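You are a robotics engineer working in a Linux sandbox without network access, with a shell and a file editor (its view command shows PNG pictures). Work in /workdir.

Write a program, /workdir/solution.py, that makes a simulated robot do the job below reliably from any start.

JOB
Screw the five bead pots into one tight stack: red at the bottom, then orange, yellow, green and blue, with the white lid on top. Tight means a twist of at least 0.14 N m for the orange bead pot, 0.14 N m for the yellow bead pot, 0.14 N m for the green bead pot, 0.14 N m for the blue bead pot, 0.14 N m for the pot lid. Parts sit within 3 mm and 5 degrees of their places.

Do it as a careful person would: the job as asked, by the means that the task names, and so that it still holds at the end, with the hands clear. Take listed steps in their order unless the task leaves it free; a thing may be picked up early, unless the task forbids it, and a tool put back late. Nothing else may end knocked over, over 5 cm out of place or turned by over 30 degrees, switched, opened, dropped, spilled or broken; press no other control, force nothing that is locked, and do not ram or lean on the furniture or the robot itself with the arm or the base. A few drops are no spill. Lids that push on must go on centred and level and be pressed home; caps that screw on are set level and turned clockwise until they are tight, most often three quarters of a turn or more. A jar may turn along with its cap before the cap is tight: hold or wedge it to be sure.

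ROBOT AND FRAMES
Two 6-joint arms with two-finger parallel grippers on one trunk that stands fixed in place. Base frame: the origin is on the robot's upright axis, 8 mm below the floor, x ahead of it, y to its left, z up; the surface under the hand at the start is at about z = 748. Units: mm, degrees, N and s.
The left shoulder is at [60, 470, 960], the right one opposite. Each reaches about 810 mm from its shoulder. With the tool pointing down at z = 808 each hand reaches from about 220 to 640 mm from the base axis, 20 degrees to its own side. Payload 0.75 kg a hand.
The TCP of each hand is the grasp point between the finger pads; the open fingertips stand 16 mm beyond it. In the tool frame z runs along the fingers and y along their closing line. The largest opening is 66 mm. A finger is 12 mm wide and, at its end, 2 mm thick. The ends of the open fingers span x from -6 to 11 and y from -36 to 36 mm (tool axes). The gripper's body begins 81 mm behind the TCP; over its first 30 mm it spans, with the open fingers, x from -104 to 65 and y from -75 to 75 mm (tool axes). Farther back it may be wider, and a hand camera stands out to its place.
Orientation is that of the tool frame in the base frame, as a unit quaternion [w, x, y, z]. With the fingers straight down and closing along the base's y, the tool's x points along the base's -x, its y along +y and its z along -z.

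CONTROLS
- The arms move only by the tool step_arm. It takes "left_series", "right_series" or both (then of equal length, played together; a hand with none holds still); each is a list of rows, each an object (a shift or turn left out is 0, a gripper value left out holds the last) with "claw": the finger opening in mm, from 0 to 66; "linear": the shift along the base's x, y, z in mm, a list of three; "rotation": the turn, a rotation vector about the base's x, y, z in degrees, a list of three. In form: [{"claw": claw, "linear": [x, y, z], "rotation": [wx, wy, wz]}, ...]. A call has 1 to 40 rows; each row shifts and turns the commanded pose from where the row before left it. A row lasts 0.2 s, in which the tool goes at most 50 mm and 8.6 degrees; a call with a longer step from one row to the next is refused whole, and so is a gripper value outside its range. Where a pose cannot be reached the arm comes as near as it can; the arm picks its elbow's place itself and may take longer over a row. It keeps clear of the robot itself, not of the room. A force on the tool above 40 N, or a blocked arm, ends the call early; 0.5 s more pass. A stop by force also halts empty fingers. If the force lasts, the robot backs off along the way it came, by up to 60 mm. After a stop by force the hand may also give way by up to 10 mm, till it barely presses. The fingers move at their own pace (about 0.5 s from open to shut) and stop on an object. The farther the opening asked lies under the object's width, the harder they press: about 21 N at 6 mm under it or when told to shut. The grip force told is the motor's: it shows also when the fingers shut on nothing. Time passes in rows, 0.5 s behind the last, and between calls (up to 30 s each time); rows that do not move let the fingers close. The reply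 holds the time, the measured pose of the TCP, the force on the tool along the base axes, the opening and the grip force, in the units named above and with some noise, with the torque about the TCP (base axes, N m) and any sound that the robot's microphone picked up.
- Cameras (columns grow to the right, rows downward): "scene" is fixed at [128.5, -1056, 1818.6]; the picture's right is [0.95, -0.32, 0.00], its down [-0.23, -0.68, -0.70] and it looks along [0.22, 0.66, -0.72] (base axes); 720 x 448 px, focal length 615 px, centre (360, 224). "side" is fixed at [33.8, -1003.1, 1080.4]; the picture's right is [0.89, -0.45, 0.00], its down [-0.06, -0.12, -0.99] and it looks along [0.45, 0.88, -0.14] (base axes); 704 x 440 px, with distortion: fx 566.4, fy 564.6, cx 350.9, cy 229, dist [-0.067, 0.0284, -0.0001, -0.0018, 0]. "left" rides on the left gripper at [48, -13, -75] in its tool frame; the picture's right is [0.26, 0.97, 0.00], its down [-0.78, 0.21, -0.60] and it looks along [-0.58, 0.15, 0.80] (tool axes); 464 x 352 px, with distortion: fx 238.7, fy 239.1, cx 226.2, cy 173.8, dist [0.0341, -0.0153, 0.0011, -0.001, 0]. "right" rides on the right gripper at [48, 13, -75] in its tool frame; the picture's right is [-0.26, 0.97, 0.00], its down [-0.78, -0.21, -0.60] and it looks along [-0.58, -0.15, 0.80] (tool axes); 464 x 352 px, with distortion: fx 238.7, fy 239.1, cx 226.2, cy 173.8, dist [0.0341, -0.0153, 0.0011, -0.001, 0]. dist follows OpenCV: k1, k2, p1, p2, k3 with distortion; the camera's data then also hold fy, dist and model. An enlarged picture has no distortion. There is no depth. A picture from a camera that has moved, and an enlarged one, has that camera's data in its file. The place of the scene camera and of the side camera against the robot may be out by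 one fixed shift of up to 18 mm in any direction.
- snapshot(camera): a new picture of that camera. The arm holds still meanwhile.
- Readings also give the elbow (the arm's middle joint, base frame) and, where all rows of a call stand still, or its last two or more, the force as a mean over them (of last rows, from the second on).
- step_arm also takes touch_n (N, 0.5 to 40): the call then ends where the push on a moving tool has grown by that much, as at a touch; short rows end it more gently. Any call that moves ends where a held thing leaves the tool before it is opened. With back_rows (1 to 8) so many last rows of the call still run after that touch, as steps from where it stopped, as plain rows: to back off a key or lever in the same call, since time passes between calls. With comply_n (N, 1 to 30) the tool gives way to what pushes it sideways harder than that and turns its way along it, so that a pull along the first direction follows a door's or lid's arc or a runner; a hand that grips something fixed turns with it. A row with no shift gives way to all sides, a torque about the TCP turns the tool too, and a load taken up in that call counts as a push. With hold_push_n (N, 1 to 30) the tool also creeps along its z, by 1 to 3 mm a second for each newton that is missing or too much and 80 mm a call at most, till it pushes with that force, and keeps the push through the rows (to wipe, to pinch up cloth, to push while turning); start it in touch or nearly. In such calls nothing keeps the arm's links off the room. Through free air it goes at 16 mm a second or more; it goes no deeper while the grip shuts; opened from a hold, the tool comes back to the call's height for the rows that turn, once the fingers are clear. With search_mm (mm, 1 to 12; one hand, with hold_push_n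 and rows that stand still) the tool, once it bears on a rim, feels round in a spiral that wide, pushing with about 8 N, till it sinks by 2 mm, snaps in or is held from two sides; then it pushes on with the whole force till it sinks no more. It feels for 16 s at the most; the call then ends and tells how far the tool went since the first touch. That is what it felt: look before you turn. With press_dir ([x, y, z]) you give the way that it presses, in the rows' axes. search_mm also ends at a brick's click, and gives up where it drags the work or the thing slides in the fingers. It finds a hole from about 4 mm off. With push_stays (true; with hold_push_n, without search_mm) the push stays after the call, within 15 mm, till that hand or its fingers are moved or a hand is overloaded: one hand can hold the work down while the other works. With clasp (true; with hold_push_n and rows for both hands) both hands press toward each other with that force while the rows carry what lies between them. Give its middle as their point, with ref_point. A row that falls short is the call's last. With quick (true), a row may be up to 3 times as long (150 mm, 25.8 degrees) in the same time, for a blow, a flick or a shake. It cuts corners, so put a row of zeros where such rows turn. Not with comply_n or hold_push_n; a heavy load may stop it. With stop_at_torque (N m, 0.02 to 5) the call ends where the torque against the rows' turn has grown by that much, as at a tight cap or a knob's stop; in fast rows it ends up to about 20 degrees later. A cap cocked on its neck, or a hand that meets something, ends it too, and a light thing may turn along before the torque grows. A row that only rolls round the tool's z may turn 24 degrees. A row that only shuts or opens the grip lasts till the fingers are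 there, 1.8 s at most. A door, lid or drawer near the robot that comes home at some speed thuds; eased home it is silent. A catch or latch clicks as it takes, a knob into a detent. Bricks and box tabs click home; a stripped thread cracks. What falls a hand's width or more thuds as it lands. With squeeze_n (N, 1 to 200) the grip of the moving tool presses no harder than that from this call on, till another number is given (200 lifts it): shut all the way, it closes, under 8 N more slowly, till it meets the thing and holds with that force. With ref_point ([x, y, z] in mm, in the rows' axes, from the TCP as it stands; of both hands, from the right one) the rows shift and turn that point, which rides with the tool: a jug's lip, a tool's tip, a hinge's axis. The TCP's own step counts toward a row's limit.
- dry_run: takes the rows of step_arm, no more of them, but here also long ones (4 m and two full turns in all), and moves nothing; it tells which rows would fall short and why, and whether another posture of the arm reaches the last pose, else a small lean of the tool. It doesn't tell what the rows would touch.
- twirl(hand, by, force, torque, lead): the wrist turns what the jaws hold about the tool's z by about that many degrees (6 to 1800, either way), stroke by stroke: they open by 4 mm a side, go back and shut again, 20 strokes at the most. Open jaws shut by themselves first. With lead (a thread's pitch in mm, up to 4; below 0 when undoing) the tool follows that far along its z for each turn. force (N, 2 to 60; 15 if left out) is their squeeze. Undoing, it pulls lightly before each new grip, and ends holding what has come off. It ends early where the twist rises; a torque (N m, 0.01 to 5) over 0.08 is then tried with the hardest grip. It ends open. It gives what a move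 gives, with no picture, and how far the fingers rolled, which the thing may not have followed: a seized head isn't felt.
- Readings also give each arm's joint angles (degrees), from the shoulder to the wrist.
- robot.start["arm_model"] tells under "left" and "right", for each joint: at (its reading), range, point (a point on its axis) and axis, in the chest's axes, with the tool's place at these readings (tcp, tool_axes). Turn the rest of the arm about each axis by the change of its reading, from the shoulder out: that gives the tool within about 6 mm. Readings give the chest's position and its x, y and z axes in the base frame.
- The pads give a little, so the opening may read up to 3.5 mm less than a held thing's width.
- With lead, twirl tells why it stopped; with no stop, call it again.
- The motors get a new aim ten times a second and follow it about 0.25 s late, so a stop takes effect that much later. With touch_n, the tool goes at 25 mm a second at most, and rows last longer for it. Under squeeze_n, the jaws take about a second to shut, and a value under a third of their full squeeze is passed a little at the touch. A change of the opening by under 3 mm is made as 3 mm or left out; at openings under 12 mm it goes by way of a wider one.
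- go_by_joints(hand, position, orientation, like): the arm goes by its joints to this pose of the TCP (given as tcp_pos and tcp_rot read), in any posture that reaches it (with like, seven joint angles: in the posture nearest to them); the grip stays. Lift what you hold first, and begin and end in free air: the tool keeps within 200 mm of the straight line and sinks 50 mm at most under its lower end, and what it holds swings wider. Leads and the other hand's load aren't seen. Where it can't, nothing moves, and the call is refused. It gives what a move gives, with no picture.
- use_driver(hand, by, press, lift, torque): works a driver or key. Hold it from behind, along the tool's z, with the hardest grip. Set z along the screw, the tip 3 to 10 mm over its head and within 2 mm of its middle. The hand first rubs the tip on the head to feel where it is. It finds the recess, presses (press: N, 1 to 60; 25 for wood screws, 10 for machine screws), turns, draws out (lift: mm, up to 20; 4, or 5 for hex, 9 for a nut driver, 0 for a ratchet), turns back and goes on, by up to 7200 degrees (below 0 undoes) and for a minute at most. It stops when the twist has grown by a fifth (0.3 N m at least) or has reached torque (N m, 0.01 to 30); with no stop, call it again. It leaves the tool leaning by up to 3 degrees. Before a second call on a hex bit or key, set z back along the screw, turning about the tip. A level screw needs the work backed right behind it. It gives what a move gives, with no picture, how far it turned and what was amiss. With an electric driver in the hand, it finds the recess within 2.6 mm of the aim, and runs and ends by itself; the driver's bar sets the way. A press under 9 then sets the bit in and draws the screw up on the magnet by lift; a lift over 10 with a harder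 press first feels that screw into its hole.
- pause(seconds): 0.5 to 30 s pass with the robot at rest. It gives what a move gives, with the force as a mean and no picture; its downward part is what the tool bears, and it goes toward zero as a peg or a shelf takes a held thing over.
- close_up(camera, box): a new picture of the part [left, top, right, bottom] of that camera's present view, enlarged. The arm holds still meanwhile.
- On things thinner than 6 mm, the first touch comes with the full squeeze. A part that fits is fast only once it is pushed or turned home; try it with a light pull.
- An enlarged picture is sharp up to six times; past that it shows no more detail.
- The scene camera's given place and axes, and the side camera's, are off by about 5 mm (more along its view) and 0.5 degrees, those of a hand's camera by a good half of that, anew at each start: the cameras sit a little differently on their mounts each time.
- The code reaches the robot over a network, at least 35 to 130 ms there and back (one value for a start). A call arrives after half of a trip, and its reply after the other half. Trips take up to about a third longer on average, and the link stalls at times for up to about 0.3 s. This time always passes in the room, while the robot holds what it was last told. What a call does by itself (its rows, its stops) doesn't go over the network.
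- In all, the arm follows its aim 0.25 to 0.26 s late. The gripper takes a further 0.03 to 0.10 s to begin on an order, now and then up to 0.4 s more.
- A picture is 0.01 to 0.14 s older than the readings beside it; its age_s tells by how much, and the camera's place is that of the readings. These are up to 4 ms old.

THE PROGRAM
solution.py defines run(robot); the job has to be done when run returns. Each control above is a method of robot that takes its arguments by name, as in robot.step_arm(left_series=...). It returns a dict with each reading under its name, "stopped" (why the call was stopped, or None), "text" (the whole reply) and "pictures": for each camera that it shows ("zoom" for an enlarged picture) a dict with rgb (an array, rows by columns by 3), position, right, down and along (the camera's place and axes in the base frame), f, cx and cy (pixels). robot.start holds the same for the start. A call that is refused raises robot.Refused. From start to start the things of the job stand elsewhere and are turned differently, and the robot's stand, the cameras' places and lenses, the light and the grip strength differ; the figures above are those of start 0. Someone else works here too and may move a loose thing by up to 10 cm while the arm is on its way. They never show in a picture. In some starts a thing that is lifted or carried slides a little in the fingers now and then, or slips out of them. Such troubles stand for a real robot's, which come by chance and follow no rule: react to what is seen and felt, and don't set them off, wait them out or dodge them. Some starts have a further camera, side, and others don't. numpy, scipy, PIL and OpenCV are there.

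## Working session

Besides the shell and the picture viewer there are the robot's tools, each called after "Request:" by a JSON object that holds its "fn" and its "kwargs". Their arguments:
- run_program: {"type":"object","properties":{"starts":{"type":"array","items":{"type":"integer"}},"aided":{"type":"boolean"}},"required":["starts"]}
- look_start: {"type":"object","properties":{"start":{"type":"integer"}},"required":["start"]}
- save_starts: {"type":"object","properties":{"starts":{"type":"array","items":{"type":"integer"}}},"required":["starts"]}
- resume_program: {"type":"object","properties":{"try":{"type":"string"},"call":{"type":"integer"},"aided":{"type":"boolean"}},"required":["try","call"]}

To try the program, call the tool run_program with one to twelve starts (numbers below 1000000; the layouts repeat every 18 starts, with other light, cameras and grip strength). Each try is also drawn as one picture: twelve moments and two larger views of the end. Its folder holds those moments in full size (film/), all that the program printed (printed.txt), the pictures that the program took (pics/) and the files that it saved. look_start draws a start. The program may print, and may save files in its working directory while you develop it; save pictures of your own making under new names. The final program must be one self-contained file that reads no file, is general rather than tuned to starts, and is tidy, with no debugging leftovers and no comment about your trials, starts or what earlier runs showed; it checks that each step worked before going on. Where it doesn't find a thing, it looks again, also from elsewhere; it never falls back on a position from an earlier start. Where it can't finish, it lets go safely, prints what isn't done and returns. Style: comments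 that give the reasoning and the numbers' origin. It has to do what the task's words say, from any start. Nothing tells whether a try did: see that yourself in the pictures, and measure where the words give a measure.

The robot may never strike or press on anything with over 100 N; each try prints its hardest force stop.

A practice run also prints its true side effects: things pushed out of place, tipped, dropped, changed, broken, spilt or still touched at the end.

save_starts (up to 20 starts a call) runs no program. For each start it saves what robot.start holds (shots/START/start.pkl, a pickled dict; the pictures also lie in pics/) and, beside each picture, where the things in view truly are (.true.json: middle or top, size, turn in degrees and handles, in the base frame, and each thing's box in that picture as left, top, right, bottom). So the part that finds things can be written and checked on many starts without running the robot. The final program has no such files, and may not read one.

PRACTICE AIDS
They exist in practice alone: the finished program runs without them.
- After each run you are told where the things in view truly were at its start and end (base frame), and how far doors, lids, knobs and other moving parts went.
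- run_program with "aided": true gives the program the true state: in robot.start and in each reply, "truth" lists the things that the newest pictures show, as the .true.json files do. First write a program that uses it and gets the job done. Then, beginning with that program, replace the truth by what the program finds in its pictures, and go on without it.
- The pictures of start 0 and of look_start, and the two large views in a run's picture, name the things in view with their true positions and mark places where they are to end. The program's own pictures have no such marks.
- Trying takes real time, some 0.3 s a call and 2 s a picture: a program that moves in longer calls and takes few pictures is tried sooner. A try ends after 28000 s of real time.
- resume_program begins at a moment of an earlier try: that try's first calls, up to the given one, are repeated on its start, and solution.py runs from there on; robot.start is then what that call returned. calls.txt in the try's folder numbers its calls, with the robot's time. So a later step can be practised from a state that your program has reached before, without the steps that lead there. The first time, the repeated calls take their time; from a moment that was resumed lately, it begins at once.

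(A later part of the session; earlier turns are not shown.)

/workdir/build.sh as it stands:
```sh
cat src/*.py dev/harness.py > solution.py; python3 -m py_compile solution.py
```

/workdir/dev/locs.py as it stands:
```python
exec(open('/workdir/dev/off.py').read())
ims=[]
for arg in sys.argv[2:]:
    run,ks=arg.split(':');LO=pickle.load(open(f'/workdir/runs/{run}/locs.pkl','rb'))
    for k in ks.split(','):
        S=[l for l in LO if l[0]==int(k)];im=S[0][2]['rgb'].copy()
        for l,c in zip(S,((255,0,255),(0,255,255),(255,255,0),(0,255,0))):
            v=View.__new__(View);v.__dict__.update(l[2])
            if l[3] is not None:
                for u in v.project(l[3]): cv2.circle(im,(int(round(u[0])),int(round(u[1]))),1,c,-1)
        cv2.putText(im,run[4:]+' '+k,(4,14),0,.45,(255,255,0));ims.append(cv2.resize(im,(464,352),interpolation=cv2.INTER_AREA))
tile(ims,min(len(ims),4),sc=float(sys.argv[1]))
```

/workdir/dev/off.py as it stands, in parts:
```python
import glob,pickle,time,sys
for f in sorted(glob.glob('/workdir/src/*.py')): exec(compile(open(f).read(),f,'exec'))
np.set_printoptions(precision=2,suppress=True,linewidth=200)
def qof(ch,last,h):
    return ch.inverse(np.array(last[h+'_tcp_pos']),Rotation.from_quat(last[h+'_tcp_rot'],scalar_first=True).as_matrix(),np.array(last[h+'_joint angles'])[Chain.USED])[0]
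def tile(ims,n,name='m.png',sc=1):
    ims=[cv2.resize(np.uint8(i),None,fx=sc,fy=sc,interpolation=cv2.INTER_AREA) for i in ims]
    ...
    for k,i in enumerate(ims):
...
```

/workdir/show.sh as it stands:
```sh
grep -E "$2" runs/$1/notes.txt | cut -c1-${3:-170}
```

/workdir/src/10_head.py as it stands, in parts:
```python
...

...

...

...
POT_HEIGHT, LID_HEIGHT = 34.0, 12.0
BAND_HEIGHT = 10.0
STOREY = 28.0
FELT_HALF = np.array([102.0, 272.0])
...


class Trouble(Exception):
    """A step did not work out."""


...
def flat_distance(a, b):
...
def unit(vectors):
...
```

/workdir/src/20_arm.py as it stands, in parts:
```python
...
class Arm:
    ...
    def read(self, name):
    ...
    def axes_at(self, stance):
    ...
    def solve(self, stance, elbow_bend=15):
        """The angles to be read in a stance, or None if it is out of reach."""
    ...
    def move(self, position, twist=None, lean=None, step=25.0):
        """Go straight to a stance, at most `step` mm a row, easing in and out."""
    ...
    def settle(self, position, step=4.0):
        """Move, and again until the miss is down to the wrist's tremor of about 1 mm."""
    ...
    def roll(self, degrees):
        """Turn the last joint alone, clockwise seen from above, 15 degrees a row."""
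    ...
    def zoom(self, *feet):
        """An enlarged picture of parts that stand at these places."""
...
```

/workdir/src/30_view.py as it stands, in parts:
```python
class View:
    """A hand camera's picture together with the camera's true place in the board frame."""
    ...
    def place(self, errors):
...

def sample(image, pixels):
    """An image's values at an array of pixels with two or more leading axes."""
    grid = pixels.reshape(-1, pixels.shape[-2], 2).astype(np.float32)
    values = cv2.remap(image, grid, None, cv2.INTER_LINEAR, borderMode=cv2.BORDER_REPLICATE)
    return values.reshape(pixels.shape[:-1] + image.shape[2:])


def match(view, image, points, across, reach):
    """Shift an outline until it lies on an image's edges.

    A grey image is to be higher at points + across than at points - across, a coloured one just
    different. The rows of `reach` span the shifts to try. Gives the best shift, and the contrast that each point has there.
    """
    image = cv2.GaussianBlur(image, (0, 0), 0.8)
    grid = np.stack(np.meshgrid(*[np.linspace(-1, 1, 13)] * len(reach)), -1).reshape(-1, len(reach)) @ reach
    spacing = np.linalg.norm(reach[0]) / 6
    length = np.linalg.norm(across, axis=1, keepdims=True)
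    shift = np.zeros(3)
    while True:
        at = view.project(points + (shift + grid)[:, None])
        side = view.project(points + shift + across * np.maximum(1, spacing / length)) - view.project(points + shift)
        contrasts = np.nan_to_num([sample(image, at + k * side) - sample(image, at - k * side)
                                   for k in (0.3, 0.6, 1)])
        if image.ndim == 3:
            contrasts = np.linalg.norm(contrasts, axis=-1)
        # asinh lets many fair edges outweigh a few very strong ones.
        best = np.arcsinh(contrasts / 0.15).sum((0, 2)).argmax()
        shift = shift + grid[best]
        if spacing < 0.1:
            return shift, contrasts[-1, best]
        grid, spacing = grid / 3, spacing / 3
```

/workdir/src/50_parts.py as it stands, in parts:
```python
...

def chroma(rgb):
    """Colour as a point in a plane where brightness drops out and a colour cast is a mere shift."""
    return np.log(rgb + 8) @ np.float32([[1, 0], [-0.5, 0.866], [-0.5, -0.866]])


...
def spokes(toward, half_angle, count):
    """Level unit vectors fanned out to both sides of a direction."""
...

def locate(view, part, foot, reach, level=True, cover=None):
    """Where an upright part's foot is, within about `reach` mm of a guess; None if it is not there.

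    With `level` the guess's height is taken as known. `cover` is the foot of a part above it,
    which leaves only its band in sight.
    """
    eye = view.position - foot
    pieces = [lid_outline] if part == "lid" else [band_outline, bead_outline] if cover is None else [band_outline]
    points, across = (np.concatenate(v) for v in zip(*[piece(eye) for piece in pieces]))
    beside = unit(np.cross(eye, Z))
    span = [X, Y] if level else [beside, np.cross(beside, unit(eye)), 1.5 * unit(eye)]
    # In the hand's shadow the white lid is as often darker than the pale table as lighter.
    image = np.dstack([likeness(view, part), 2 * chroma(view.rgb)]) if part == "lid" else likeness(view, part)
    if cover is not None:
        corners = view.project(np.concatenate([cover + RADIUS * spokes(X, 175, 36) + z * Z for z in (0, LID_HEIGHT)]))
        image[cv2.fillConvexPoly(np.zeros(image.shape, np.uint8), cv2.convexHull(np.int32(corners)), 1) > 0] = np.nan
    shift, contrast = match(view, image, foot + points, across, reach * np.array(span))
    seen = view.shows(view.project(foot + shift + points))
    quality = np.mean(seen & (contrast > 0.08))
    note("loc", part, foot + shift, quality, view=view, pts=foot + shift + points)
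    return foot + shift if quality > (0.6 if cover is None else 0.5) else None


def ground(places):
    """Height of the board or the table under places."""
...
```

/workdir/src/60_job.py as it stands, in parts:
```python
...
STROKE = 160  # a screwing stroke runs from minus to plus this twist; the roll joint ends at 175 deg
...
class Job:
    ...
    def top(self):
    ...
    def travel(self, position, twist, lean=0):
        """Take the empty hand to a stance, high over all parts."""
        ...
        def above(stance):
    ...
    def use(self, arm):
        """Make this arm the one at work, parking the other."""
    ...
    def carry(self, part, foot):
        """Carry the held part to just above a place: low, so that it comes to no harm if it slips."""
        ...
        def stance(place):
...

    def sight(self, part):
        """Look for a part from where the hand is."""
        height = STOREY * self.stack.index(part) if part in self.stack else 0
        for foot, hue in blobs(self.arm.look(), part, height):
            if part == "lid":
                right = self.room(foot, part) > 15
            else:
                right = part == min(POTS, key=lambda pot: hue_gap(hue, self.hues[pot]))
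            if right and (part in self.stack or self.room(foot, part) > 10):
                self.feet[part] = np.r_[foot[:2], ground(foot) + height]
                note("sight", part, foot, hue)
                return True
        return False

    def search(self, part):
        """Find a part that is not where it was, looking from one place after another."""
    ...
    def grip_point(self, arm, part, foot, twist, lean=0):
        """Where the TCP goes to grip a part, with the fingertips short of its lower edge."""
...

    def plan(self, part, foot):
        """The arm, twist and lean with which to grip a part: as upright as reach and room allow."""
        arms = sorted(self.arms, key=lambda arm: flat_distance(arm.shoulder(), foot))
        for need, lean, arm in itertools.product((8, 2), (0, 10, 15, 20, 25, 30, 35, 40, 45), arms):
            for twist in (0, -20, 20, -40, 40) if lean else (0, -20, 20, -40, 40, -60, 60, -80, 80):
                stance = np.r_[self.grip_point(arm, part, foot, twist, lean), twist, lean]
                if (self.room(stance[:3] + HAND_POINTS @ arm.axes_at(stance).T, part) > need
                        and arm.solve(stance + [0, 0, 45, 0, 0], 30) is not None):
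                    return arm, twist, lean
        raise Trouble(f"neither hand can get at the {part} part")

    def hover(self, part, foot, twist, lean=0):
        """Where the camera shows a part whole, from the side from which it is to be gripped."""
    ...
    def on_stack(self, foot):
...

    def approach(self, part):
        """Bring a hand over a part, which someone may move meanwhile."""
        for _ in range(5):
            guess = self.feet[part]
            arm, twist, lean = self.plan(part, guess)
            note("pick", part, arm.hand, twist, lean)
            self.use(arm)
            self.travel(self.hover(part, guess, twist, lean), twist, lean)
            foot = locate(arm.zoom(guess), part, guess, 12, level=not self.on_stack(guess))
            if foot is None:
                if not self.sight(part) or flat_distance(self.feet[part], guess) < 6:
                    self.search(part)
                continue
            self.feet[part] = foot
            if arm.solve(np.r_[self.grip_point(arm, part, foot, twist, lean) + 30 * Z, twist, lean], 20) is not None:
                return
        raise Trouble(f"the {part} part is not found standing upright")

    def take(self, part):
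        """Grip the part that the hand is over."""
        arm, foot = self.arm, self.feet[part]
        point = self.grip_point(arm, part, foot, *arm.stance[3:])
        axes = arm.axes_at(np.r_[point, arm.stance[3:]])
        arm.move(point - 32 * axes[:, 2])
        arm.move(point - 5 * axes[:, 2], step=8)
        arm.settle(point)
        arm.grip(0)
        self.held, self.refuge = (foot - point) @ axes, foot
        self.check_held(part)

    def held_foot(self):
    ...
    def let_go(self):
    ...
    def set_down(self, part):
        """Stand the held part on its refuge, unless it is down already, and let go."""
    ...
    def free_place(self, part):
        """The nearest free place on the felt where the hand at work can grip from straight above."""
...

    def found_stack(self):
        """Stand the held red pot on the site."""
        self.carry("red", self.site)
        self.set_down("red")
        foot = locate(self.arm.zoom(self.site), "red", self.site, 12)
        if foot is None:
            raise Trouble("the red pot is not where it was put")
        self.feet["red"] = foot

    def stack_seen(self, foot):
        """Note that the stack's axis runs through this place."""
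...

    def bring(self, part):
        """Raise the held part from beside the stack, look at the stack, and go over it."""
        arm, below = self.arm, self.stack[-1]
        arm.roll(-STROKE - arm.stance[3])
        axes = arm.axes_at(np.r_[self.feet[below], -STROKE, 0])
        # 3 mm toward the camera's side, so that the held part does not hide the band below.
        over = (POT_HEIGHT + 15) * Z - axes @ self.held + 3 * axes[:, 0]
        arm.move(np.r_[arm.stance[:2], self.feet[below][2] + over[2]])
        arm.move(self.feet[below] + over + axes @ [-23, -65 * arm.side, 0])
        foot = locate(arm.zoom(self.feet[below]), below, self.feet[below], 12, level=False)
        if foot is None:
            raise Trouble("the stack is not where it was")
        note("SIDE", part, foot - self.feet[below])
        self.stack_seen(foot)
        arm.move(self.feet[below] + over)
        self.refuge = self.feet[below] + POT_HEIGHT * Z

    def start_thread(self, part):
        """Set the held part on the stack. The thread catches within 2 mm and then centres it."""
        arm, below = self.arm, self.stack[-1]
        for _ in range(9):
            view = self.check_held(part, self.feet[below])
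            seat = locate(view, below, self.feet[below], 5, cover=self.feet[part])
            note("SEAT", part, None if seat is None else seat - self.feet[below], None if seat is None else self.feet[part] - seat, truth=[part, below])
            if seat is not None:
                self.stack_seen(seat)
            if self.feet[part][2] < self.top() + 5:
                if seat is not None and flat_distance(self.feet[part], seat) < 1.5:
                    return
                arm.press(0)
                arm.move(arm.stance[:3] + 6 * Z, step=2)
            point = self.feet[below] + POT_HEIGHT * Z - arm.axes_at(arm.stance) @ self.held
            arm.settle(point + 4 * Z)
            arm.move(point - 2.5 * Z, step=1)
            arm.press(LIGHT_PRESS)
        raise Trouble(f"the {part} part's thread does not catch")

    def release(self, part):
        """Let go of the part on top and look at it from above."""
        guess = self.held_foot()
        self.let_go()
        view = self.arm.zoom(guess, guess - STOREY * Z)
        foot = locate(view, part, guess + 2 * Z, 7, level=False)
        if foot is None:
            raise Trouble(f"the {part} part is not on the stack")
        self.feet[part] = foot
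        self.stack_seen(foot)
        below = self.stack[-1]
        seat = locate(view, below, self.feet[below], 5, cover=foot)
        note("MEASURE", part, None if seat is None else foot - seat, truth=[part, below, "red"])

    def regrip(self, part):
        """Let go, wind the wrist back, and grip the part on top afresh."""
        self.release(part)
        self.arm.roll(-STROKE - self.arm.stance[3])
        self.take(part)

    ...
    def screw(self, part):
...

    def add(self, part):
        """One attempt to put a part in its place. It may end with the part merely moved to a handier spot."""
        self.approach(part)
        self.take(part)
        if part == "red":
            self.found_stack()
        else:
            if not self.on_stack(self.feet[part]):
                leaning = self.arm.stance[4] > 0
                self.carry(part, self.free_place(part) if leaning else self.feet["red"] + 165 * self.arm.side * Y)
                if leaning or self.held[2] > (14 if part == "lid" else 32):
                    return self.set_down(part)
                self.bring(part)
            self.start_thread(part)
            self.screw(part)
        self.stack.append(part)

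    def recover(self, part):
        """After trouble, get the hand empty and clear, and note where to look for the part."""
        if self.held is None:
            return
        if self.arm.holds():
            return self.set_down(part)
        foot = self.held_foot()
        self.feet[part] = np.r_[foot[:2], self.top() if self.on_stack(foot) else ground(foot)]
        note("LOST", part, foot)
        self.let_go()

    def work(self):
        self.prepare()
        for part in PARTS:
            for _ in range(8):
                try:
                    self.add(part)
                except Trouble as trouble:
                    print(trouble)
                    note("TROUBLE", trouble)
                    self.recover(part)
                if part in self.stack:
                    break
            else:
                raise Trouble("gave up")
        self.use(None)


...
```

```bash
cd /workdir && sh show.sh 024_start0 'roll' 130 | head -32
```

```text
#223 roll 52.00 0.04 [-185.7  -13.2   47.5] [ 1.7  4.4 23. ] | ora 331 3 793 y-70 t0 | red 331 3 765 y-123 t0
#228 roll 64.00 0.11 [-185.7  -13.1   47. ] [ 1.   5.1 22.4] | ora 330 3 793 y-82 t0 | red 331 3 765 y-124 t0
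#233 roll 69.00 0.18 [-185.6  -12.9   46.6] [ 2.1  5.1 25.1] | ora 331 3 793 y-86 t0 | red 331 3 765 y-124 t0
#238 roll 74.00 0.12 [-185.9  -14.6   43.5] [ 2.7  5.9 20.5] | ora 330 1 793 y-91 t0 | red 330 1 765 y-127 t0
#243 roll 79.00 0.17 [-186.3  -16.2   40.9] [ 2.2  4.6 21.5] | ora 330 -1 793 y-95 t0 | red 330 -1 765 y-130 t0
#248 roll 84.00 0.15 [-186.8  -18.2   39. ] [ 0.3  2.  18.9] | ora 329 -3 793 y-100 t0 | red 329 -3 765 y-135 t0
#253 roll 89.00 0.16 [-187.2  -18.6   38.2] [-0.7 -0.1 20.5] | ora 328 -4 793 y-104 t0 | red 328 -4 765 y-139 t0
#268 roll 94.00 0.14 [-187.7  -18.6   38. ] [-1.3  0.2 19.2] | ora 328 -4 793 y-110 t0 | red 328 -4 765 y-144 t0
#273 roll 99.00 0.20 [-187.8  -18.9   37.9] [ 0.4  2.  21.3] | ora 327 -4 793 y-114 t0 | red 327 -4 765 y-149 t0
#364 roll 52.00 0.02 [-188.9  -12.9   66.9] [ 1.8 -5.1 20.9] | yel 325 5 821 y-120 t0 | red 325 5 765 y-163 t0
#369 roll 64.00 0.04 [-186.8   -9.8   66.7] [ 1.5 -1.1 21.6] | yel 327 8 821 y-132 t0 | red 326 8 765 y-174 t0
#374 roll 76.00 0.07 [-183.6   -7.4   66.8] [ 0.2  2.  24.4] | yel 330 11 821 y-144 t0 | red 329 11 765 y174 t0
#379 roll 88.00 0.07 [-180.9   -6.    66.8] [ 1.2  2.2 23.5] | yel 332 12 821 y-155 t0 | red 332 13 765 y164 t0
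#384 roll 100.00 0.07 [-178.3   -5.5   66.8] [ 2.9  1.4 21.9] | yel 335 13 821 y-167 t0 | red 334 13 765 y152 t0
#389 roll 112.00 0.09 [-177.6   -5.4   66.9] [ 3.   0.2 21.9] | yel 335 13 821 y-179 t0 | red 335 13 765 y140 t0
#394 roll 117.00 0.09 [-177.3   -5.8   66.8] [ 4.3 -0.6 22.4] | yel 336 13 821 y176 t0 | red 336 13 765 y135 t0
#399 roll 122.00 0.10 [-176.9   -6.5   66.8] [ 3.4 -1.4 21.4] | yel 336 12 821 y171 t0 | red 336 12 765 y131 t0
#404 roll 127.00 0.09 [-177.7   -6.2   66.8] [ 1.9  0.9 21.9] | yel 335 13 821 y166 t0 | red 335 13 765 y128 t0
#409 roll 132.00 0.11 [-177.8   -6.3   66.8] [ 3.6  0.3 22.1] | yel 335 13 821 y161 t0 | red 335 13 765 y123 t0
#414 roll 137.00 0.13 [-178.    -6.3   66.8] [ 2.8  0.3 21.9] | yel 335 13 821 y156 t0 | red 335 13 765 y119 t0
#419 roll 142.00 0.17 [-178.3   -6.4   66.8] [ 2.5 -0.9 22.4] | yel 334 13 821 y151 t0 | red 334 13 765 y115 t0
#424 roll 147.00 0.16 [-178.8   -6.6   66.7] [ 3.6 -1.9 24.6] | yel 334 13 821 y146 t0 | red 334 13 765 y111 t0
#552 roll 52.00 0.02 [-179.9  -13.4  103.5] [ 1.9  4.1 22.4] | gre 335 3 850 y-76 t0 | red 335 3 765 y95 t0
#557 roll 64.00 0.11 [-179.9  -13.3  103.2] [ 1.8  4.5 23.2] | gre 335 3 850 y-88 t0 | red 335 3 765 y95 t0
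#562 roll 69.00 0.12 [-179.6  -13.5  102.9] [ 2.7  5.2 22.3] | gre 335 2 849 y-93 t0 | red 335 2 765 y94 t0
#567 roll 74.00 0.12 [-179.9  -14.4  102. ] [ 3.2  4.3 22.2] | gre 335 1 849 y-97 t0 | red 335 1 765 y92 t0
#572 roll 79.00 0.16 [-179.9  -14.6  101.6] [ 2.   4.6 22.3] | gre 335 1 849 y-102 t0 | red 335 1 765 y92 t0
#577 roll 84.00 0.12 [-180.   -15.1  101.1] [ 0.   1.5 21.4] | gre 335 1 849 y-107 t0 | red 335 1 765 y90 t0
#582 roll 89.00 0.19 [-180.3  -15.7  100.9] [-0.5 -0.4 22.3] | gre 335 0 849 y-111 t0 | red 335 0 765 y87 t0
#587 roll 94.00 0.20 [-180.7  -16.2  100.7] [-0.8 -0.7 22.7] | gre 334 -1 849 y-116 t0 | red 334 -1 765 y85 t0
#602 roll 99.00 0.15 [-180.7  -15.8  100.6] [ 0.   2.9 24.1] | gre 334 0 849 y-121 t0 | red 334 0 765 y82 t0
#703 roll 52.00 0.12 [-184.   -14.5  122.8] [ 0.   0.5 22.5] | blu 329 1 878 y-133 t0 | red 329 1 765 y70 t0
```

```bash
cd /workdir && sed -i 's/(14 if part == "lid" else 32)/(24 if part == "lid" else 32)/' src/60_job.py && sh build.sh; sh show.sh 024_start1 '^#(177|4[6-9].) ' 100; sh show.sh 024_start0 '^#505 ' 100; python3 dev/locs.py 0.9 024_start1:177,480,836 024_start0:505
```

```text
#177 loc orange [-179.5  -17.3   24.4] 0.90
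#177 loc red [-179.8  -17.4   -8. ] 0.46
#177 MEASURE orange None | ora 331 0 789 y146 t0 | red 331 0 759 y-114 t0 | red 331 0 759 y-114 t0
#463 loc green [ -30.8 -120.1    0. ] 0.85
#471 settle 1 [0.1 0.3 0.1] [ 0.1 -0.1]
#473 loc green [ -30.6 -119.9    0.4] 0.88
#473 held green [ 0.  -0.1 25.7] 48.8 27.1
#480 loc green [-180.1 -182.3   -3.1] 0.42
#480 TROUBLE the green part is not in the fingers
#490 pick green right 0 0
#497 loc green [-181.6 -183.4   -8. ] 0.89
#505 loc green [-178.5   -4.5   88.6] 0.84
#505 held green [-0.2 -0.2 32.3] 48.7 20.8
#505 loc yellow [-181.   -8.   48.] 0.44
#505 SEAT green None None | gre 335 12 860 y93 t1 | yel 333 9 821 y146 t0
```

View /workdir/m.png

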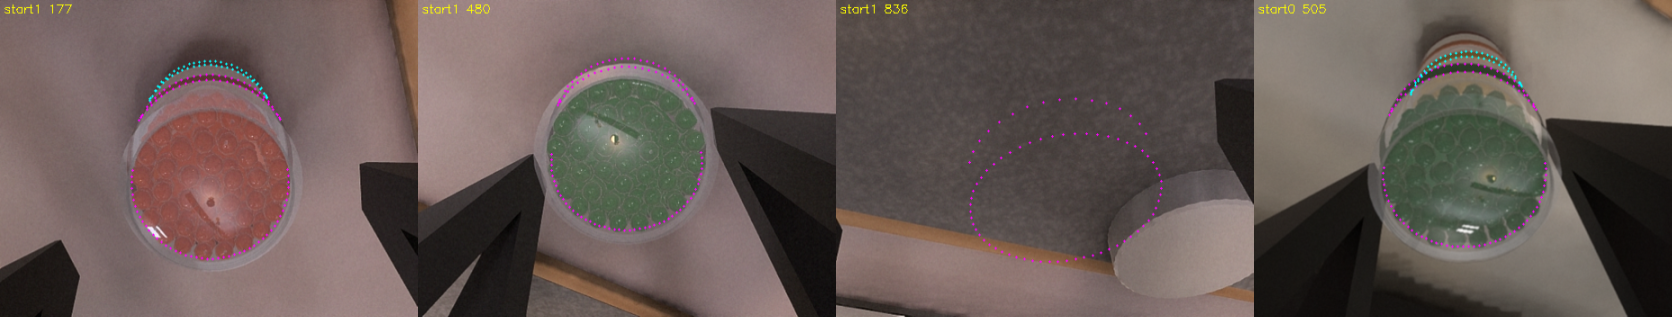

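Request:
{"fn": "run_program", "kwargs": {"starts": [0,1], "aided": true}}

```text
start 0: the program ran to its end; ended at 2737 s after 1775 calls; force stops 0; side effects: none; picture: runs/025_start0/film.png
truly, at the start (base frame, mm): red bead pot middle [514.0, 17.0, 773.0], turned -90.0 degrees; orange bead pot middle [553.0, -184.0, 773.0], turned -90.0 degrees; yellow bead pot middle [484.0, 137.0, 773.0], turned -90.0 degrees; green bead pot middle [484.0, -103.0, 773.0], turned -90.0 degrees; blue bead pot middle [555.0, 216.0, 773.0], turned -90.0 degrees; pot lid middle [574.0, -59.0, 762.0], turned -90.0 degrees; brass rod middle [425.0, -868.0, 815.0], turned -91.0 degrees; brass rod middle [424.0, -916.0, 815.0], turned -91.0 degrees; slate foot middle [312.0, -914.0, 769.0], turned -91.0 degrees; rod block middle [424.0, -916.0, 765.0], turned -91.0 degrees; sun catcher board middle [312.0, -914.0, 752.0], turned -91.0 degrees; brass rod middle [424.0, -964.0, 815.0], turned -91.0 degrees; bead pot board middle [514.0, 17.0, 752.0], turned -90.0 degrees
truly, at the end (base frame, mm): red bead pot middle [204.0, 41.0, 773.0], turned 157.0 degrees; orange bead pot middle [215.0, 67.0, 773.0], turned 157.0 degrees; yellow bead pot middle [226.0, 93.0, 773.0], turned -24.0 degrees; green bead pot middle [237.0, 118.0, 773.0], turned -24.0 degrees; blue bead pot middle [249.0, 144.0, 773.0], turned -24.0 degrees; pot lid middle [256.0, 161.0, 773.0], turned 156.0 degrees; bead pot board middle [514.0, 17.0, 752.0], turned -90.0 degrees; pot stack leaflet middle [793.0, -6.0, 881.0], turned -87.0 degrees
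the lid part is not in the fingers
the lid part is not in the fingers
#1084 !! ['heard: thud']
the lid part is not in the fingers
the lid part is not found standing upright
the lid part is not found standing upright
the lid part is not found standing upright
the lid part is not found standing upright
Traceback (most recent call last):
  File "solution.py", line 1107, in run
    try: _run(_R(robot))
         ~~~~^^^^^^^^^^^
  File "solution.py", line 1079, in run
    Job(robot).work()
    ~~~~~~~~~~~~~~~^^
  File "solution.py", line 1070, in work
    raise Trouble("gave up")
<run_path>.Trouble: gave up

start 1: the program ran to its end; ended at 919 s after 690 calls; force stops 0; side effects: none; picture: runs/025_start1/film.png
truly, at the start (base frame, mm): red bead pot middle [509.0, 25.0, 767.0], turned -88.0 degrees; orange bead pot middle [557.0, -173.0, 767.0], turned -88.0 degrees; yellow bead pot middle [475.0, 144.0, 767.0], turned -88.0 degrees; green bead pot middle [484.0, -96.0, 767.0], turned -88.0 degrees; blue bead pot middle [542.0, 226.0, 767.0], turned -88.0 degrees; pot lid middle [572.0, -48.0, 756.0], turned -88.0 degrees; bead pot board middle [509.0, 25.0, 746.0], turned -88.0 degrees
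truly, at the end (base frame, mm): red bead pot middle [330.0, -2.0, 759.0], turned -139.0 degrees; orange bead pot middle [330.0, -2.0, 787.0], turned -106.0 degrees; yellow bead pot middle [381.0, 67.0, 770.0], turned 74.0 degrees; green bead pot middle [484.0, -96.0, 767.0], turned -88.0 degrees; blue bead pot middle [542.0, 226.0, 767.0], turned -88.0 degrees; pot lid middle [572.0, -48.0, 756.0], turned -88.0 degrees; bead pot board middle [509.0, 25.0, 746.0], turned -88.0 degrees; pot stack leaflet middle [770.0, 89.0, 875.0], turned -91.0 degrees
#370 !! ['stopped in row 10 (left hand): the held thing left the tool; the commanded pose is now the']
the left arm: stopped in row 10 (left hand): the held thing left the tool; the commanded pose is now the measured one
the yellow part is not found standing upright
the yellow part is not found standing upright
the yellow part is not found standing upright
the yellow part is not found standing upright
the yellow part is not found standing upright
the yellow part is not found standing upright
Traceback (most recent call last):
  File "solution.py", line 1107, in run
    try: _run(_R(robot))
         ~~~~^^^^^^^^^^^
  File "solution.py", line 1079, in run
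    Job(robot).work()
    ~~~~~~~~~~~~~~~^^
  File "solution.py", line 1070, in work
    raise Trouble("gave up")
<run_path>.Trouble: gave up
```

```bash
cd /workdir && awk -F'[# ]' '$2>800 && $2<1090' runs/025_start0/notes.txt | grep -v settle | cut -c1-125 | head -70; echo; awk -F'[# ]' '$2>350 && $2<400' runs/025_start1/notes.txt | cut -c1-120
```

```text
#805 roll 57.00 0.14 [-188.3  -13.1  129.8] [ 1.  -1.8 25.6] | blu 326 4 878 y-143 t0 | red 325 4 765 y125 t0
#810 roll 62.00 0.20 [-188.4  -12.9  129.8] [ 0.5 -1.6 25.4] | blu 326 4 877 y-148 t0 | red 325 4 765 y123 t0
#825 roll 67.00 0.13 [-188.4  -12.3  129.5] [ 0.4 -0.2 24.7] | blu 326 5 877 y-153 t0 | red 325 5 765 y121 t0
#830 roll 72.00 0.11 [-187.3  -11.4  129.6] [-0.3  1.7 26. ] | blu 326 6 877 y-158 t0 | red 326 6 765 y116 t0
#835 roll 77.00 0.10 [-186.4  -10.4  129.8] [-0.5  1.8 27.8] | blu 328 7 877 y-163 t0 | red 327 7 765 y111 t0
#840 roll 82.00 0.15 [-184.9   -9.9  129.6] [-1.8  2.9 26.6] | blu 329 7 877 y-168 t0 | red 329 8 765 y106 t0
#845 roll 87.00 0.17 [-183.9   -9.2  129.5] [ 0.3  0.7 28.1] | blu 330 8 877 y-172 t0 | red 330 8 765 y102 t0
#845 TIGHT blue 0.17
#850 loc blue [-183.9   -8.   106.9] 0.88
#850 loc green [-184.3   -8.3   76. ] 0.59
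#850 MEASURE blue [ 0.4  0.3 30.9] | blu 330 8 878 y-172 t0 | gre 330 8 849 y-158 t0 | red 330 8 765 y102 t0
#850 pick lid right 0 20
#859 loc lid [ 58.6 -74.9   0. ] 1.00
#869 loc lid [ 58.8 -74.9  -0.1] 1.00
#869 held lid [ 1.6 -0.5 23. ] 48.5 20.4
#876 loc lid [  10.3 -141.4   12.3] 1.00
#876 held lid [ 2.  -0.6 22.4] 48.5 21.2
#886 pick lid right 0 0
#893 loc lid [  10.1 -139.6    0. ] 1.00
#903 loc lid [  10.2 -140.1    0.1] 1.00
#903 held lid [ 0.1 -0.5 19.1] 48.7 20.3
#910 loc lid [-183.8 -169.4   14.4] 0.93
#910 held lid [ 0.1 -0.2 19.5] 48.7 21.0
#916 loc blue [-183.6   -8.2  106.9] 0.93
#916 SIDE lid [ 0.3 -0.2 -0.1]
#919 loc lid [-183.7   -5.4  150.3] 0.96
#919 held lid [-1.4 -0.6 20.5] 48.7 21.2
#919 loc blue [-184.6   -8.7  104. ] 0.72
#919 SEAT lid [-0.9 -0.6  0. ] [ 0.8  3.3 46.3] | lid 331 12 912 y92 t1 | blu 330 8 878 y-172 t0
#933 loc lid [-182.7  -10.1  139.5] 0.92
#933 held lid [-0.6  0.  19.3] 48.7 21.0
#933 loc blue [-179.4  -14.4  104. ] 0.72
#933 SEAT lid [ 5.2 -5.6  0. ] [-3.3  4.3 35.5] | lid 331 7 900 y91 t2 | blu 335 2 878 y-172 t1
#944 loc lid [-178.6  -14.4  138.9] 0.97
#944 held lid [-0.9 -0.2 19.4] 48.7 21.0
#944 loc blue [-177.1  -15.9  104. ] 0.76
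#944 SEAT lid [ 2.2 -1.5  0. ] [-1.4  1.4 34.9] | lid 335 2 900 y91 t1 | blu 337 1 878 y-172 t0
#961 loc lid [-174.6  -14.7  140.5] 0.91
#961 held lid [ 1.7 -0.2 18. ] 49.0 20.9
#961 loc blue [-174.6  -10.5  104. ] 0.70
#961 SEAT lid [2.6 5.4 0. ] [-0.1 -4.3 36.5] | lid 338 2 900 y95 t0 | blu 339 6 878 y-170 t0
#984 loc lid [-173.   -11.1  140.6] 0.87
#984 held lid [ 2.6  0.6 15.2] 49.2 20.9
#984 loc blue [-170.5   -8.8  104. ] 0.30
#984 SEAT lid None None | lid 339 5 898 y97 t8 | blu 336 3 878 y-169 t0
#997 loc lid [-177.2  -10.5  138.6] 0.97
#997 held lid [ 1.  -0.1 17.1] 49.2 20.9
#997 loc blue [-177.9  -10.4  104. ] 0.78
#997 SEAT lid [-3.3  0.1  0. ] [ 0.7 -0.1 34.6] | lid 337 6 900 y96 t1 | blu 336 6 878 y-170 t1
#1004 loc lid [-177.2  -14.4  135.3] 0.99
#1004 loc blue [-177.  -14.  104.] 0.69
#1004 MEASURE lid [-0.3 -0.5 31.3] | lid 337 3 897 y136 t0 | blu 337 3 878 y-178 t0 | red 337 3 765 y96 t0
#1027 loc lid [-176.7  -13.   136.1] 0.97
#1027 held lid [ 1.3 -0.5 19.3] 49.0 20.6
#1034 loc lid [-181.1  -22.8  143.8] 0.66
#1034 loc blue [-182.4  -22.9  104. ] 0.31
#1034 MEASURE lid None | lid 338 -6 896 y-64 t0 | blu 338 -6 878 y165 t0 | red 338 -6 765 y80 t0
#1045 loc lid [-173.9  -21.4  133.3] 0.74
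#1045 TROUBLE the lid part is not in the fingers
#1045 LOST lid [-180.7  -23.1  144.4]
#1049 pick lid right 0 0
#1052 loc lid [-180.9  -26.   144.1] 0.74
#1068 loc lid [-177.2  -28.7  129.3] 0.53
#1068 TROUBLE the lid part is not in the fingers
#1068 LOST lid [-185.3  -23.4  147.7]
#1072 pick lid right 20 0
#1075 loc lid [-181.5  -24.3  142.7] 0.80
#1085 loc lid [-189.6  -18.9  128.5] 0.47
#1085 TROUBLE the lid part is not in the fingers
#1085 LOST lid [-181.2  -24.2  143.1]

#357 settle 2 [-0.3 -0.4 -0.6] [-0.   0.1]
#359 loc yellow [-180.6  142.5   -5.9] 0.94
#359 held yellow [ 0.5  0.2 23.2] 48.8 26.7
#366 loc yellow [-180.4  144.7   11.6] 0.93
#366 held yellow [ 0.8  0.1 23.5] 48.8 27.0
#371 TROUBLE the left arm: stopped in row 10 (left hand): the held thing left the tool; the commanded pose is now the me
#371 LOST yellow [-124.1   18.6   71.2]
#375 pick yellow left -60 0
#380 loc yellow [-133.9   12.3   -8. ] 0.21
#381 sight yellow [-120.   51.   -8.] 49.84
#381 pick yellow left -40 0
#388 loc yellow [-126.4   46.7   -8. ] 0.29
#389 sight yellow [-120.   47.   -8.] 49.92
#396 sight yellow [-135.8   35.8   -8. ] 50.70
#396 pick yellow left 40 0
```

```bash
cd /workdir && python3 dev/locs.py 0.9 025_start0:919,1004,1034,1052,910,933,984,1027; sh show.sh 025_start0 settle 60 | awk '{printf "%s:%s ",$1,$3}'
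```

```text
#119:7 #171:2 #207:1 #227:0 #245:0 #381:2 #415:1 #449:7 #471:2 #547:0 #567:0 #587:1 #708:0 #740:0 #771:4 #789:0 #867:1 #901:1 #929:4 #940:1 #957:4 #980:7 #993:2 #1025:7 #1043:1 #1066:4 #1083:1 
```

View /workdir/m.png

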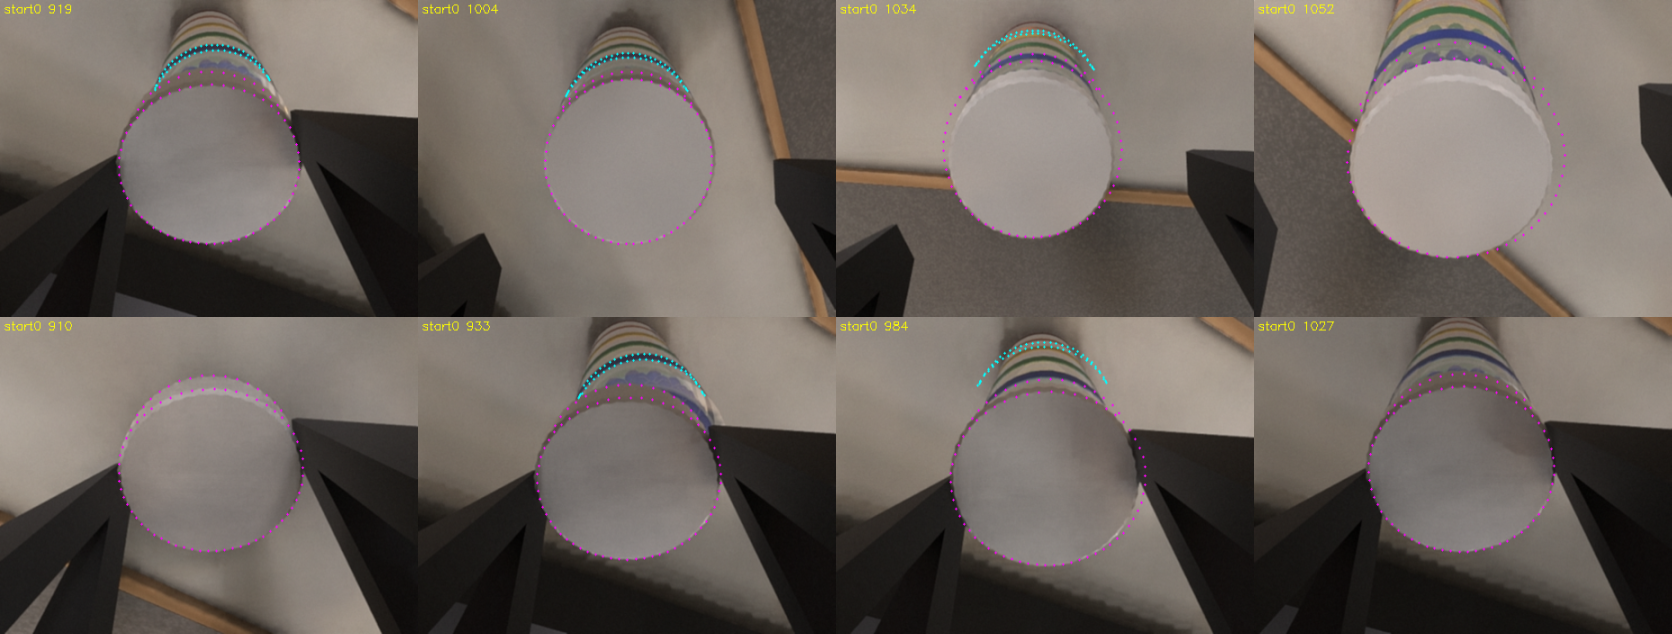

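```bash
cd /workdir && python3 - <<'E'
def sub(f,a,b,n=1):
    s=open(f).read(); assert a in s,(f,a); open(f,'w').write(s.replace(a,b,n))
f='src/30_view.py'
sub(f,"def match(view, image, points, across, reach):","def match(view, image, points, across, reach, weights=1):")
sub(f,"best = np.arcsinh(contrasts / 0.15).sum((0, 2)).argmax()","best = (weights * np.arcsinh(contrasts / SOFT[image.ndim])).sum((0, 2)).argmax()")
sub(f,"def sample(","SOFT = {2: 0.15, 3: 0.05}\n\n\ndef sample(")
f='src/50_parts.py'
sub(f,"def locate(",'''def lid_inside(eye):
    """Rings on the lid's top, where no edge should be."""
    out = spokes(-eye, 174, 30)
    return np.concatenate([22.5 * out, 20.5 * out]) + LID_HEIGHT * Z, 0.8 * np.concatenate([out, out])


def locate(''')
sub(f,"[lid_outline] if","[lid_outline, lid_inside] if")
sub(f,"reach * np.array(span))","reach * np.array(span), weights)")
sub(f,"    beside = unit(","    weights = np.concatenate([np.full(len(piece(eye)[0]), -WI if piece is lid_inside else 1) for piece in pieces])\n    beside = unit(")
sub(f,"quality = np.mean(seen & (contrast > 0.08))","quality = np.mean((seen & (contrast > 0.08))[weights > 0])")
sub(f,"def chroma(","WI = 1\n\n\ndef chroma(")
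E
cat > dev/c3.py <<'E'
exec(open('/workdir/dev/off.py').read())
Q=[0]
def note(*a,**k): Q[0]=a
rng=np.random.default_rng(0)
D=[]
for run in ['017_start1','024_start0','024_start1','025_start0']:
    LO=pickle.load(open(f'/workdir/runs/{run}/locs.pkl','rb'));n=0
    for a in LO:
        if a[1][1]=='lid' and (a[1][3]>0.8 and a[0]!=984 and not (run[2]=='5' and a[0]>1060) or (run[2]=='5' and a[0] in(1034,1052))):
            n+=1
            if run[2]=='4' and n>9: continue
            v=View.__new__(View);v.__dict__.update(a[2]);v.rgb=np.float32(v.rgb)
            p=a[1][2] if a[1][3]>0.8 else np.array([-175.5,-22,134.])
            D.append((run,a[0],v,p))
print(len(D))
for WI,SOFT[3] in ((0,.15),(0,.03),(1,.15),(1,.03),(.5,.05)):
    bad=[];qs=[];rng=np.random.default_rng(0)
    for run,k,v,p in D:
        for t in range(2):
            locate(v,'lid',p+rng.uniform(-3,3,3),7,level=False);d=Q[0][2]-p;qs.append(Q[0][3])
            if np.abs(d).max()>1.5: bad.append((run[1:3]+run[-1],k,d.round(1).tolist()))
    print(WI,SOFT[3],np.sort(qs)[:5],bad)
E
python3 dev/c3.py
```

```text
40
0 0.15 [0.7  0.76 0.82 0.83 0.84] [('241', 863, [-2.1, 1.4, 1.0]), ('241', 914, [-0.5, 1.0, 2.1]), ('241', 914, [-0.6, 1.1, 2.1]), ('250', 1034, [-5.4, -1.0, 9.4]), ('250', 1034, [-3.2, -1.0, 5.9]), ('250', 1052, [-0.6, -0.5, 1.8])]
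0 0.03 [0.82 0.83 0.86 0.86 0.87] [('241', 863, [-2.0, 1.2, 0.9]), ('241', 914, [-0.5, 1.1, 2.0]), ('241', 914, [-0.5, 1.0, 2.0]), ('250', 1034, [-0.6, -1.1, 1.5])]
1 0.15 [0.82 0.83 0.84 0.86 0.87] [('241', 856, [2.1, -1.0, -0.8]), ('241', 863, [-2.0, 1.3, 0.9]), ('241', 914, [-0.5, 1.0, 2.1]), ('241', 914, [-0.5, 1.0, 2.1]), ('250', 1052, [-0.6, -0.4, 1.8])]
1 0.03 [0.8  0.82 0.82 0.86 0.86] [('241', 856, [2.1, -1.0, -0.8]), ('241', 856, [2.1, -1.1, -0.8]), ('241', 863, [-1.9, 1.5, 1.0]), ('241', 914, [-0.5, 1.0, 2.0]), ('241', 914, [-0.5, 1.0, 2.0])]
0.5 0.05 [0.8  0.82 0.83 0.84 0.87] [('241', 856, [2.1, -1.1, -0.8]), ('241', 863, [-2.0, 1.2, 0.9]), ('241', 914, [-0.5, 1.0, 2.1]), ('241', 914, [-0.5, 1.0, 2.0]), ('250', 1052, [-0.6, -0.4, 1.8])]
```

```bash
cd /workdir && python3 dev/locs.py 0.9 024_start1:846,856,863,914
```

```text
(no output)
```

View /workdir/m.png

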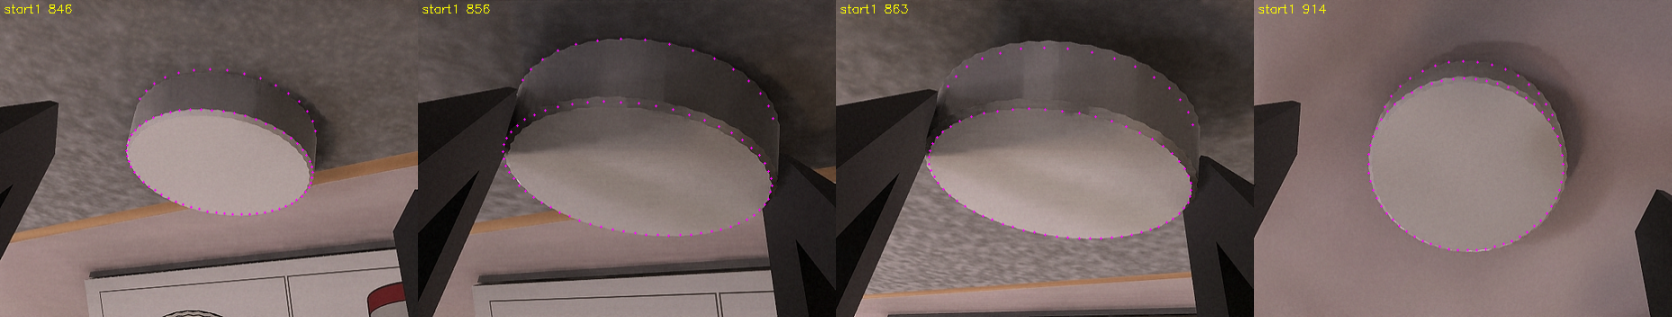

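```bash
cd /workdir && cat > dev/sub.py <<'E'
def sub(f,a,b,n=1):
    f='/workdir/src/'+f
    s=open(f).read(); assert a in s,(f,a); open(f,'w').write(s.replace(a,b,n))
def between(f,a,b,new):
    f='/workdir/src/'+f
    s=open(f).read(); i=s.index(a); j=s.index(b,i+1); open(f,'w').write(s[:i]+new+s[j:])
E
python3 - <<'E'
exec(open('/workdir/dev/sub.py').read())
f='30_view.py'
sub(f,", reach, weights=1):",", reach):")
sub(f,"best = (weights * np.arcsinh(contrasts / SOFT[image.ndim])).sum((0, 2)).argmax()","best = np.arcsinh(contrasts / (0.03 if image.ndim == 3 else 0.15)).sum((0, 2)).argmax()")
sub(f,"SOFT = {2: 0.15, 3: 0.05}\n\n\n","")
f='50_parts.py'
between(f,"def lid_inside","def locate(","")
sub(f,"[lid_outline, lid_inside] if","[lid_outline] if")
sub(f,"reach * np.array(span), weights)","reach * np.array(span))")
between(f,"    weights = np","    beside = unit(","")
sub(f,"np.mean((seen & (contrast > 0.08))[weights > 0])","np.mean(seen & (contrast > 0.08))")
sub(f,"WI = 1\n\n\n","")
sub(f,"else 0.5) else","else 0.4) else")
f='60_job.py'
between(f,"    def approach(self, part):","    def take(",'''    def approach(self, part, arms):
        """Bring a hand over a part, which someone may move meanwhile."""
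        for _ in range(3):
            guess = self.feet[part]
            arm, twist, lean = self.plan(part, guess, arms)
            note("pick", part, arm.hand, twist, lean)
            self.use(arm)
            self.travel(self.hover(part, guess, twist, lean), twist, lean)
            foot = locate(arm.zoom(guess), part, guess, 12, level=part == "lid" or not self.on_stack(guess))
            if foot is None:
                if not self.sight(part) or flat_distance(self.feet[part], guess) < 6:
                    self.search(part)
                continue
            self.seen(part, foot)
            if arm.solve(np.r_[self.grip_point(arm, part, foot, twist, lean) + 30 * Z, twist, lean], 20) is not None:
                return
        raise Trouble(f"the {part} part is not found standing upright")

''')
sub(f,'def plan(self, part, foot):','def plan(self, part, foot, arms):')
sub(f,'arms = sorted(self.arms, key=lambda arm: flat','arms = sorted(arms, key=lambda arm: flat')
sub(f,'''                self.feet[part] = np.r_[foot[:2], ground(foot) + height]
''','''                self.seen(part, np.r_[foot[:2], ground(foot)])
''')
between(f,"    def found_stack(self):","    def start_thread(",'''    def bring(self, part):
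        """Raise the held part from beside the stack and go over it."""
        arm, seat = self.arm, self.feet[self.stack[-1]]
        arm.roll(-STROKE - arm.stance[3])
        axes = arm.axes_at(np.r_[seat, -STROKE, 0])
        # 3 mm toward the camera's side, so that the held part does not hide the band below.
        over = seat + (POT_HEIGHT + 15) * Z - axes @ self.held + 3 * axes[:, 0]
        arm.move(np.r_[arm.stance[:2], over[2]])
        arm.move(over)

''')
sub(f,"    def sight(self, part):",'''    def seen(self, part, foot):
        """Note where a part is. One pot of the stack tells where all of them are."""
        self.feet[part] = foot
        for storey, pot in enumerate(self.stack if part in self.stack else []):
            self.feet[pot] = np.r_[foot[:2], ground(foot) + storey * STOREY]

    def sight(self, part):''')
sub(f,'''                self.stack_seen(seat)
''','''                self.seen(below, seat)
                self.refuge = seat + POT_HEIGHT * Z
''')
sub(f,"self.top() + 5:","self.top() + 6:")
sub(f,"arm.stance[:3] + 6 * Z, step=2)","arm.stance[:3] + 7 * Z, step=2)")
sub(f,"""            arm.settle(point + 4 * Z)
            arm.move(point - 2.5 * Z, step=1)""","""            arm.settle(point + 7 * Z)
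            arm.move(point - Z, step=1.5)""")
between(f,"    def release(self, part):","    def regrip(",'''    def release(self, part):
        """Let go of the part on top and look at it from above."""
        foot, below = self.held_foot(), self.stack[-1]
        self.feet[part] = foot
        self.let_go()
        view = self.arm.zoom(foot, foot - STOREY * Z)
        if part == "lid":  # the band under it stands out much better
            found = locate(view, below, np.r_[foot[:2], self.feet[below][2]], 5, cover=foot)
        else:
            found = foot = locate(view, part, foot + 2 * Z, 7, level=False)
        if found is None:
            raise Trouble(f"the {part} part is not on the stack")
        self.seen(below, found)
        self.feet[part] = self.feet[below] + np.clip(foot[2] - self.feet[below][2], STOREY, POT_HEIGHT) * Z
        note("MEASURE", part, foot - self.feet[below], truth=[part, below, "red"])

''')
between(f,"    def add(self, part):","    def recover(",'''    def add(self, part):
        """One attempt to put a part in its place. It may end with the part merely moved to a handier spot."""
        arm, _, lean = self.plan(part, self.feet[part], self.arms)
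        if self.stack and not lean and not self.on_stack(self.feet[part]):
            self.approach(self.stack[-1], [arm])  # the two arms' calibrations differ by some millimetres
        self.approach(part, self.arms)
        self.take(part)
        if part == "red":
            self.carry(part, self.site)
            self.set_down(part)
        else:
            if not self.on_stack(self.feet[part]):
                leaning = self.arm.stance[4] > 0
                self.carry(part, self.free_place(part) if leaning else self.feet["red"] + 165 * self.arm.side * Y)
                if leaning or self.arm is not arm or self.held[2] > (24 if part == "lid" else 32):
                    return self.set_down(part)
                self.bring(part)
            self.start_thread(part)
            self.screw(part)
        self.stack.append(part)

''')
sub(f,"for _ in range(8):\n                try","for _ in range(6):\n                try")
sub('10_head.py',"STOREY = 28.0","STOREY = 28.2")
E
sh build.sh
```

```text
(no output)
```

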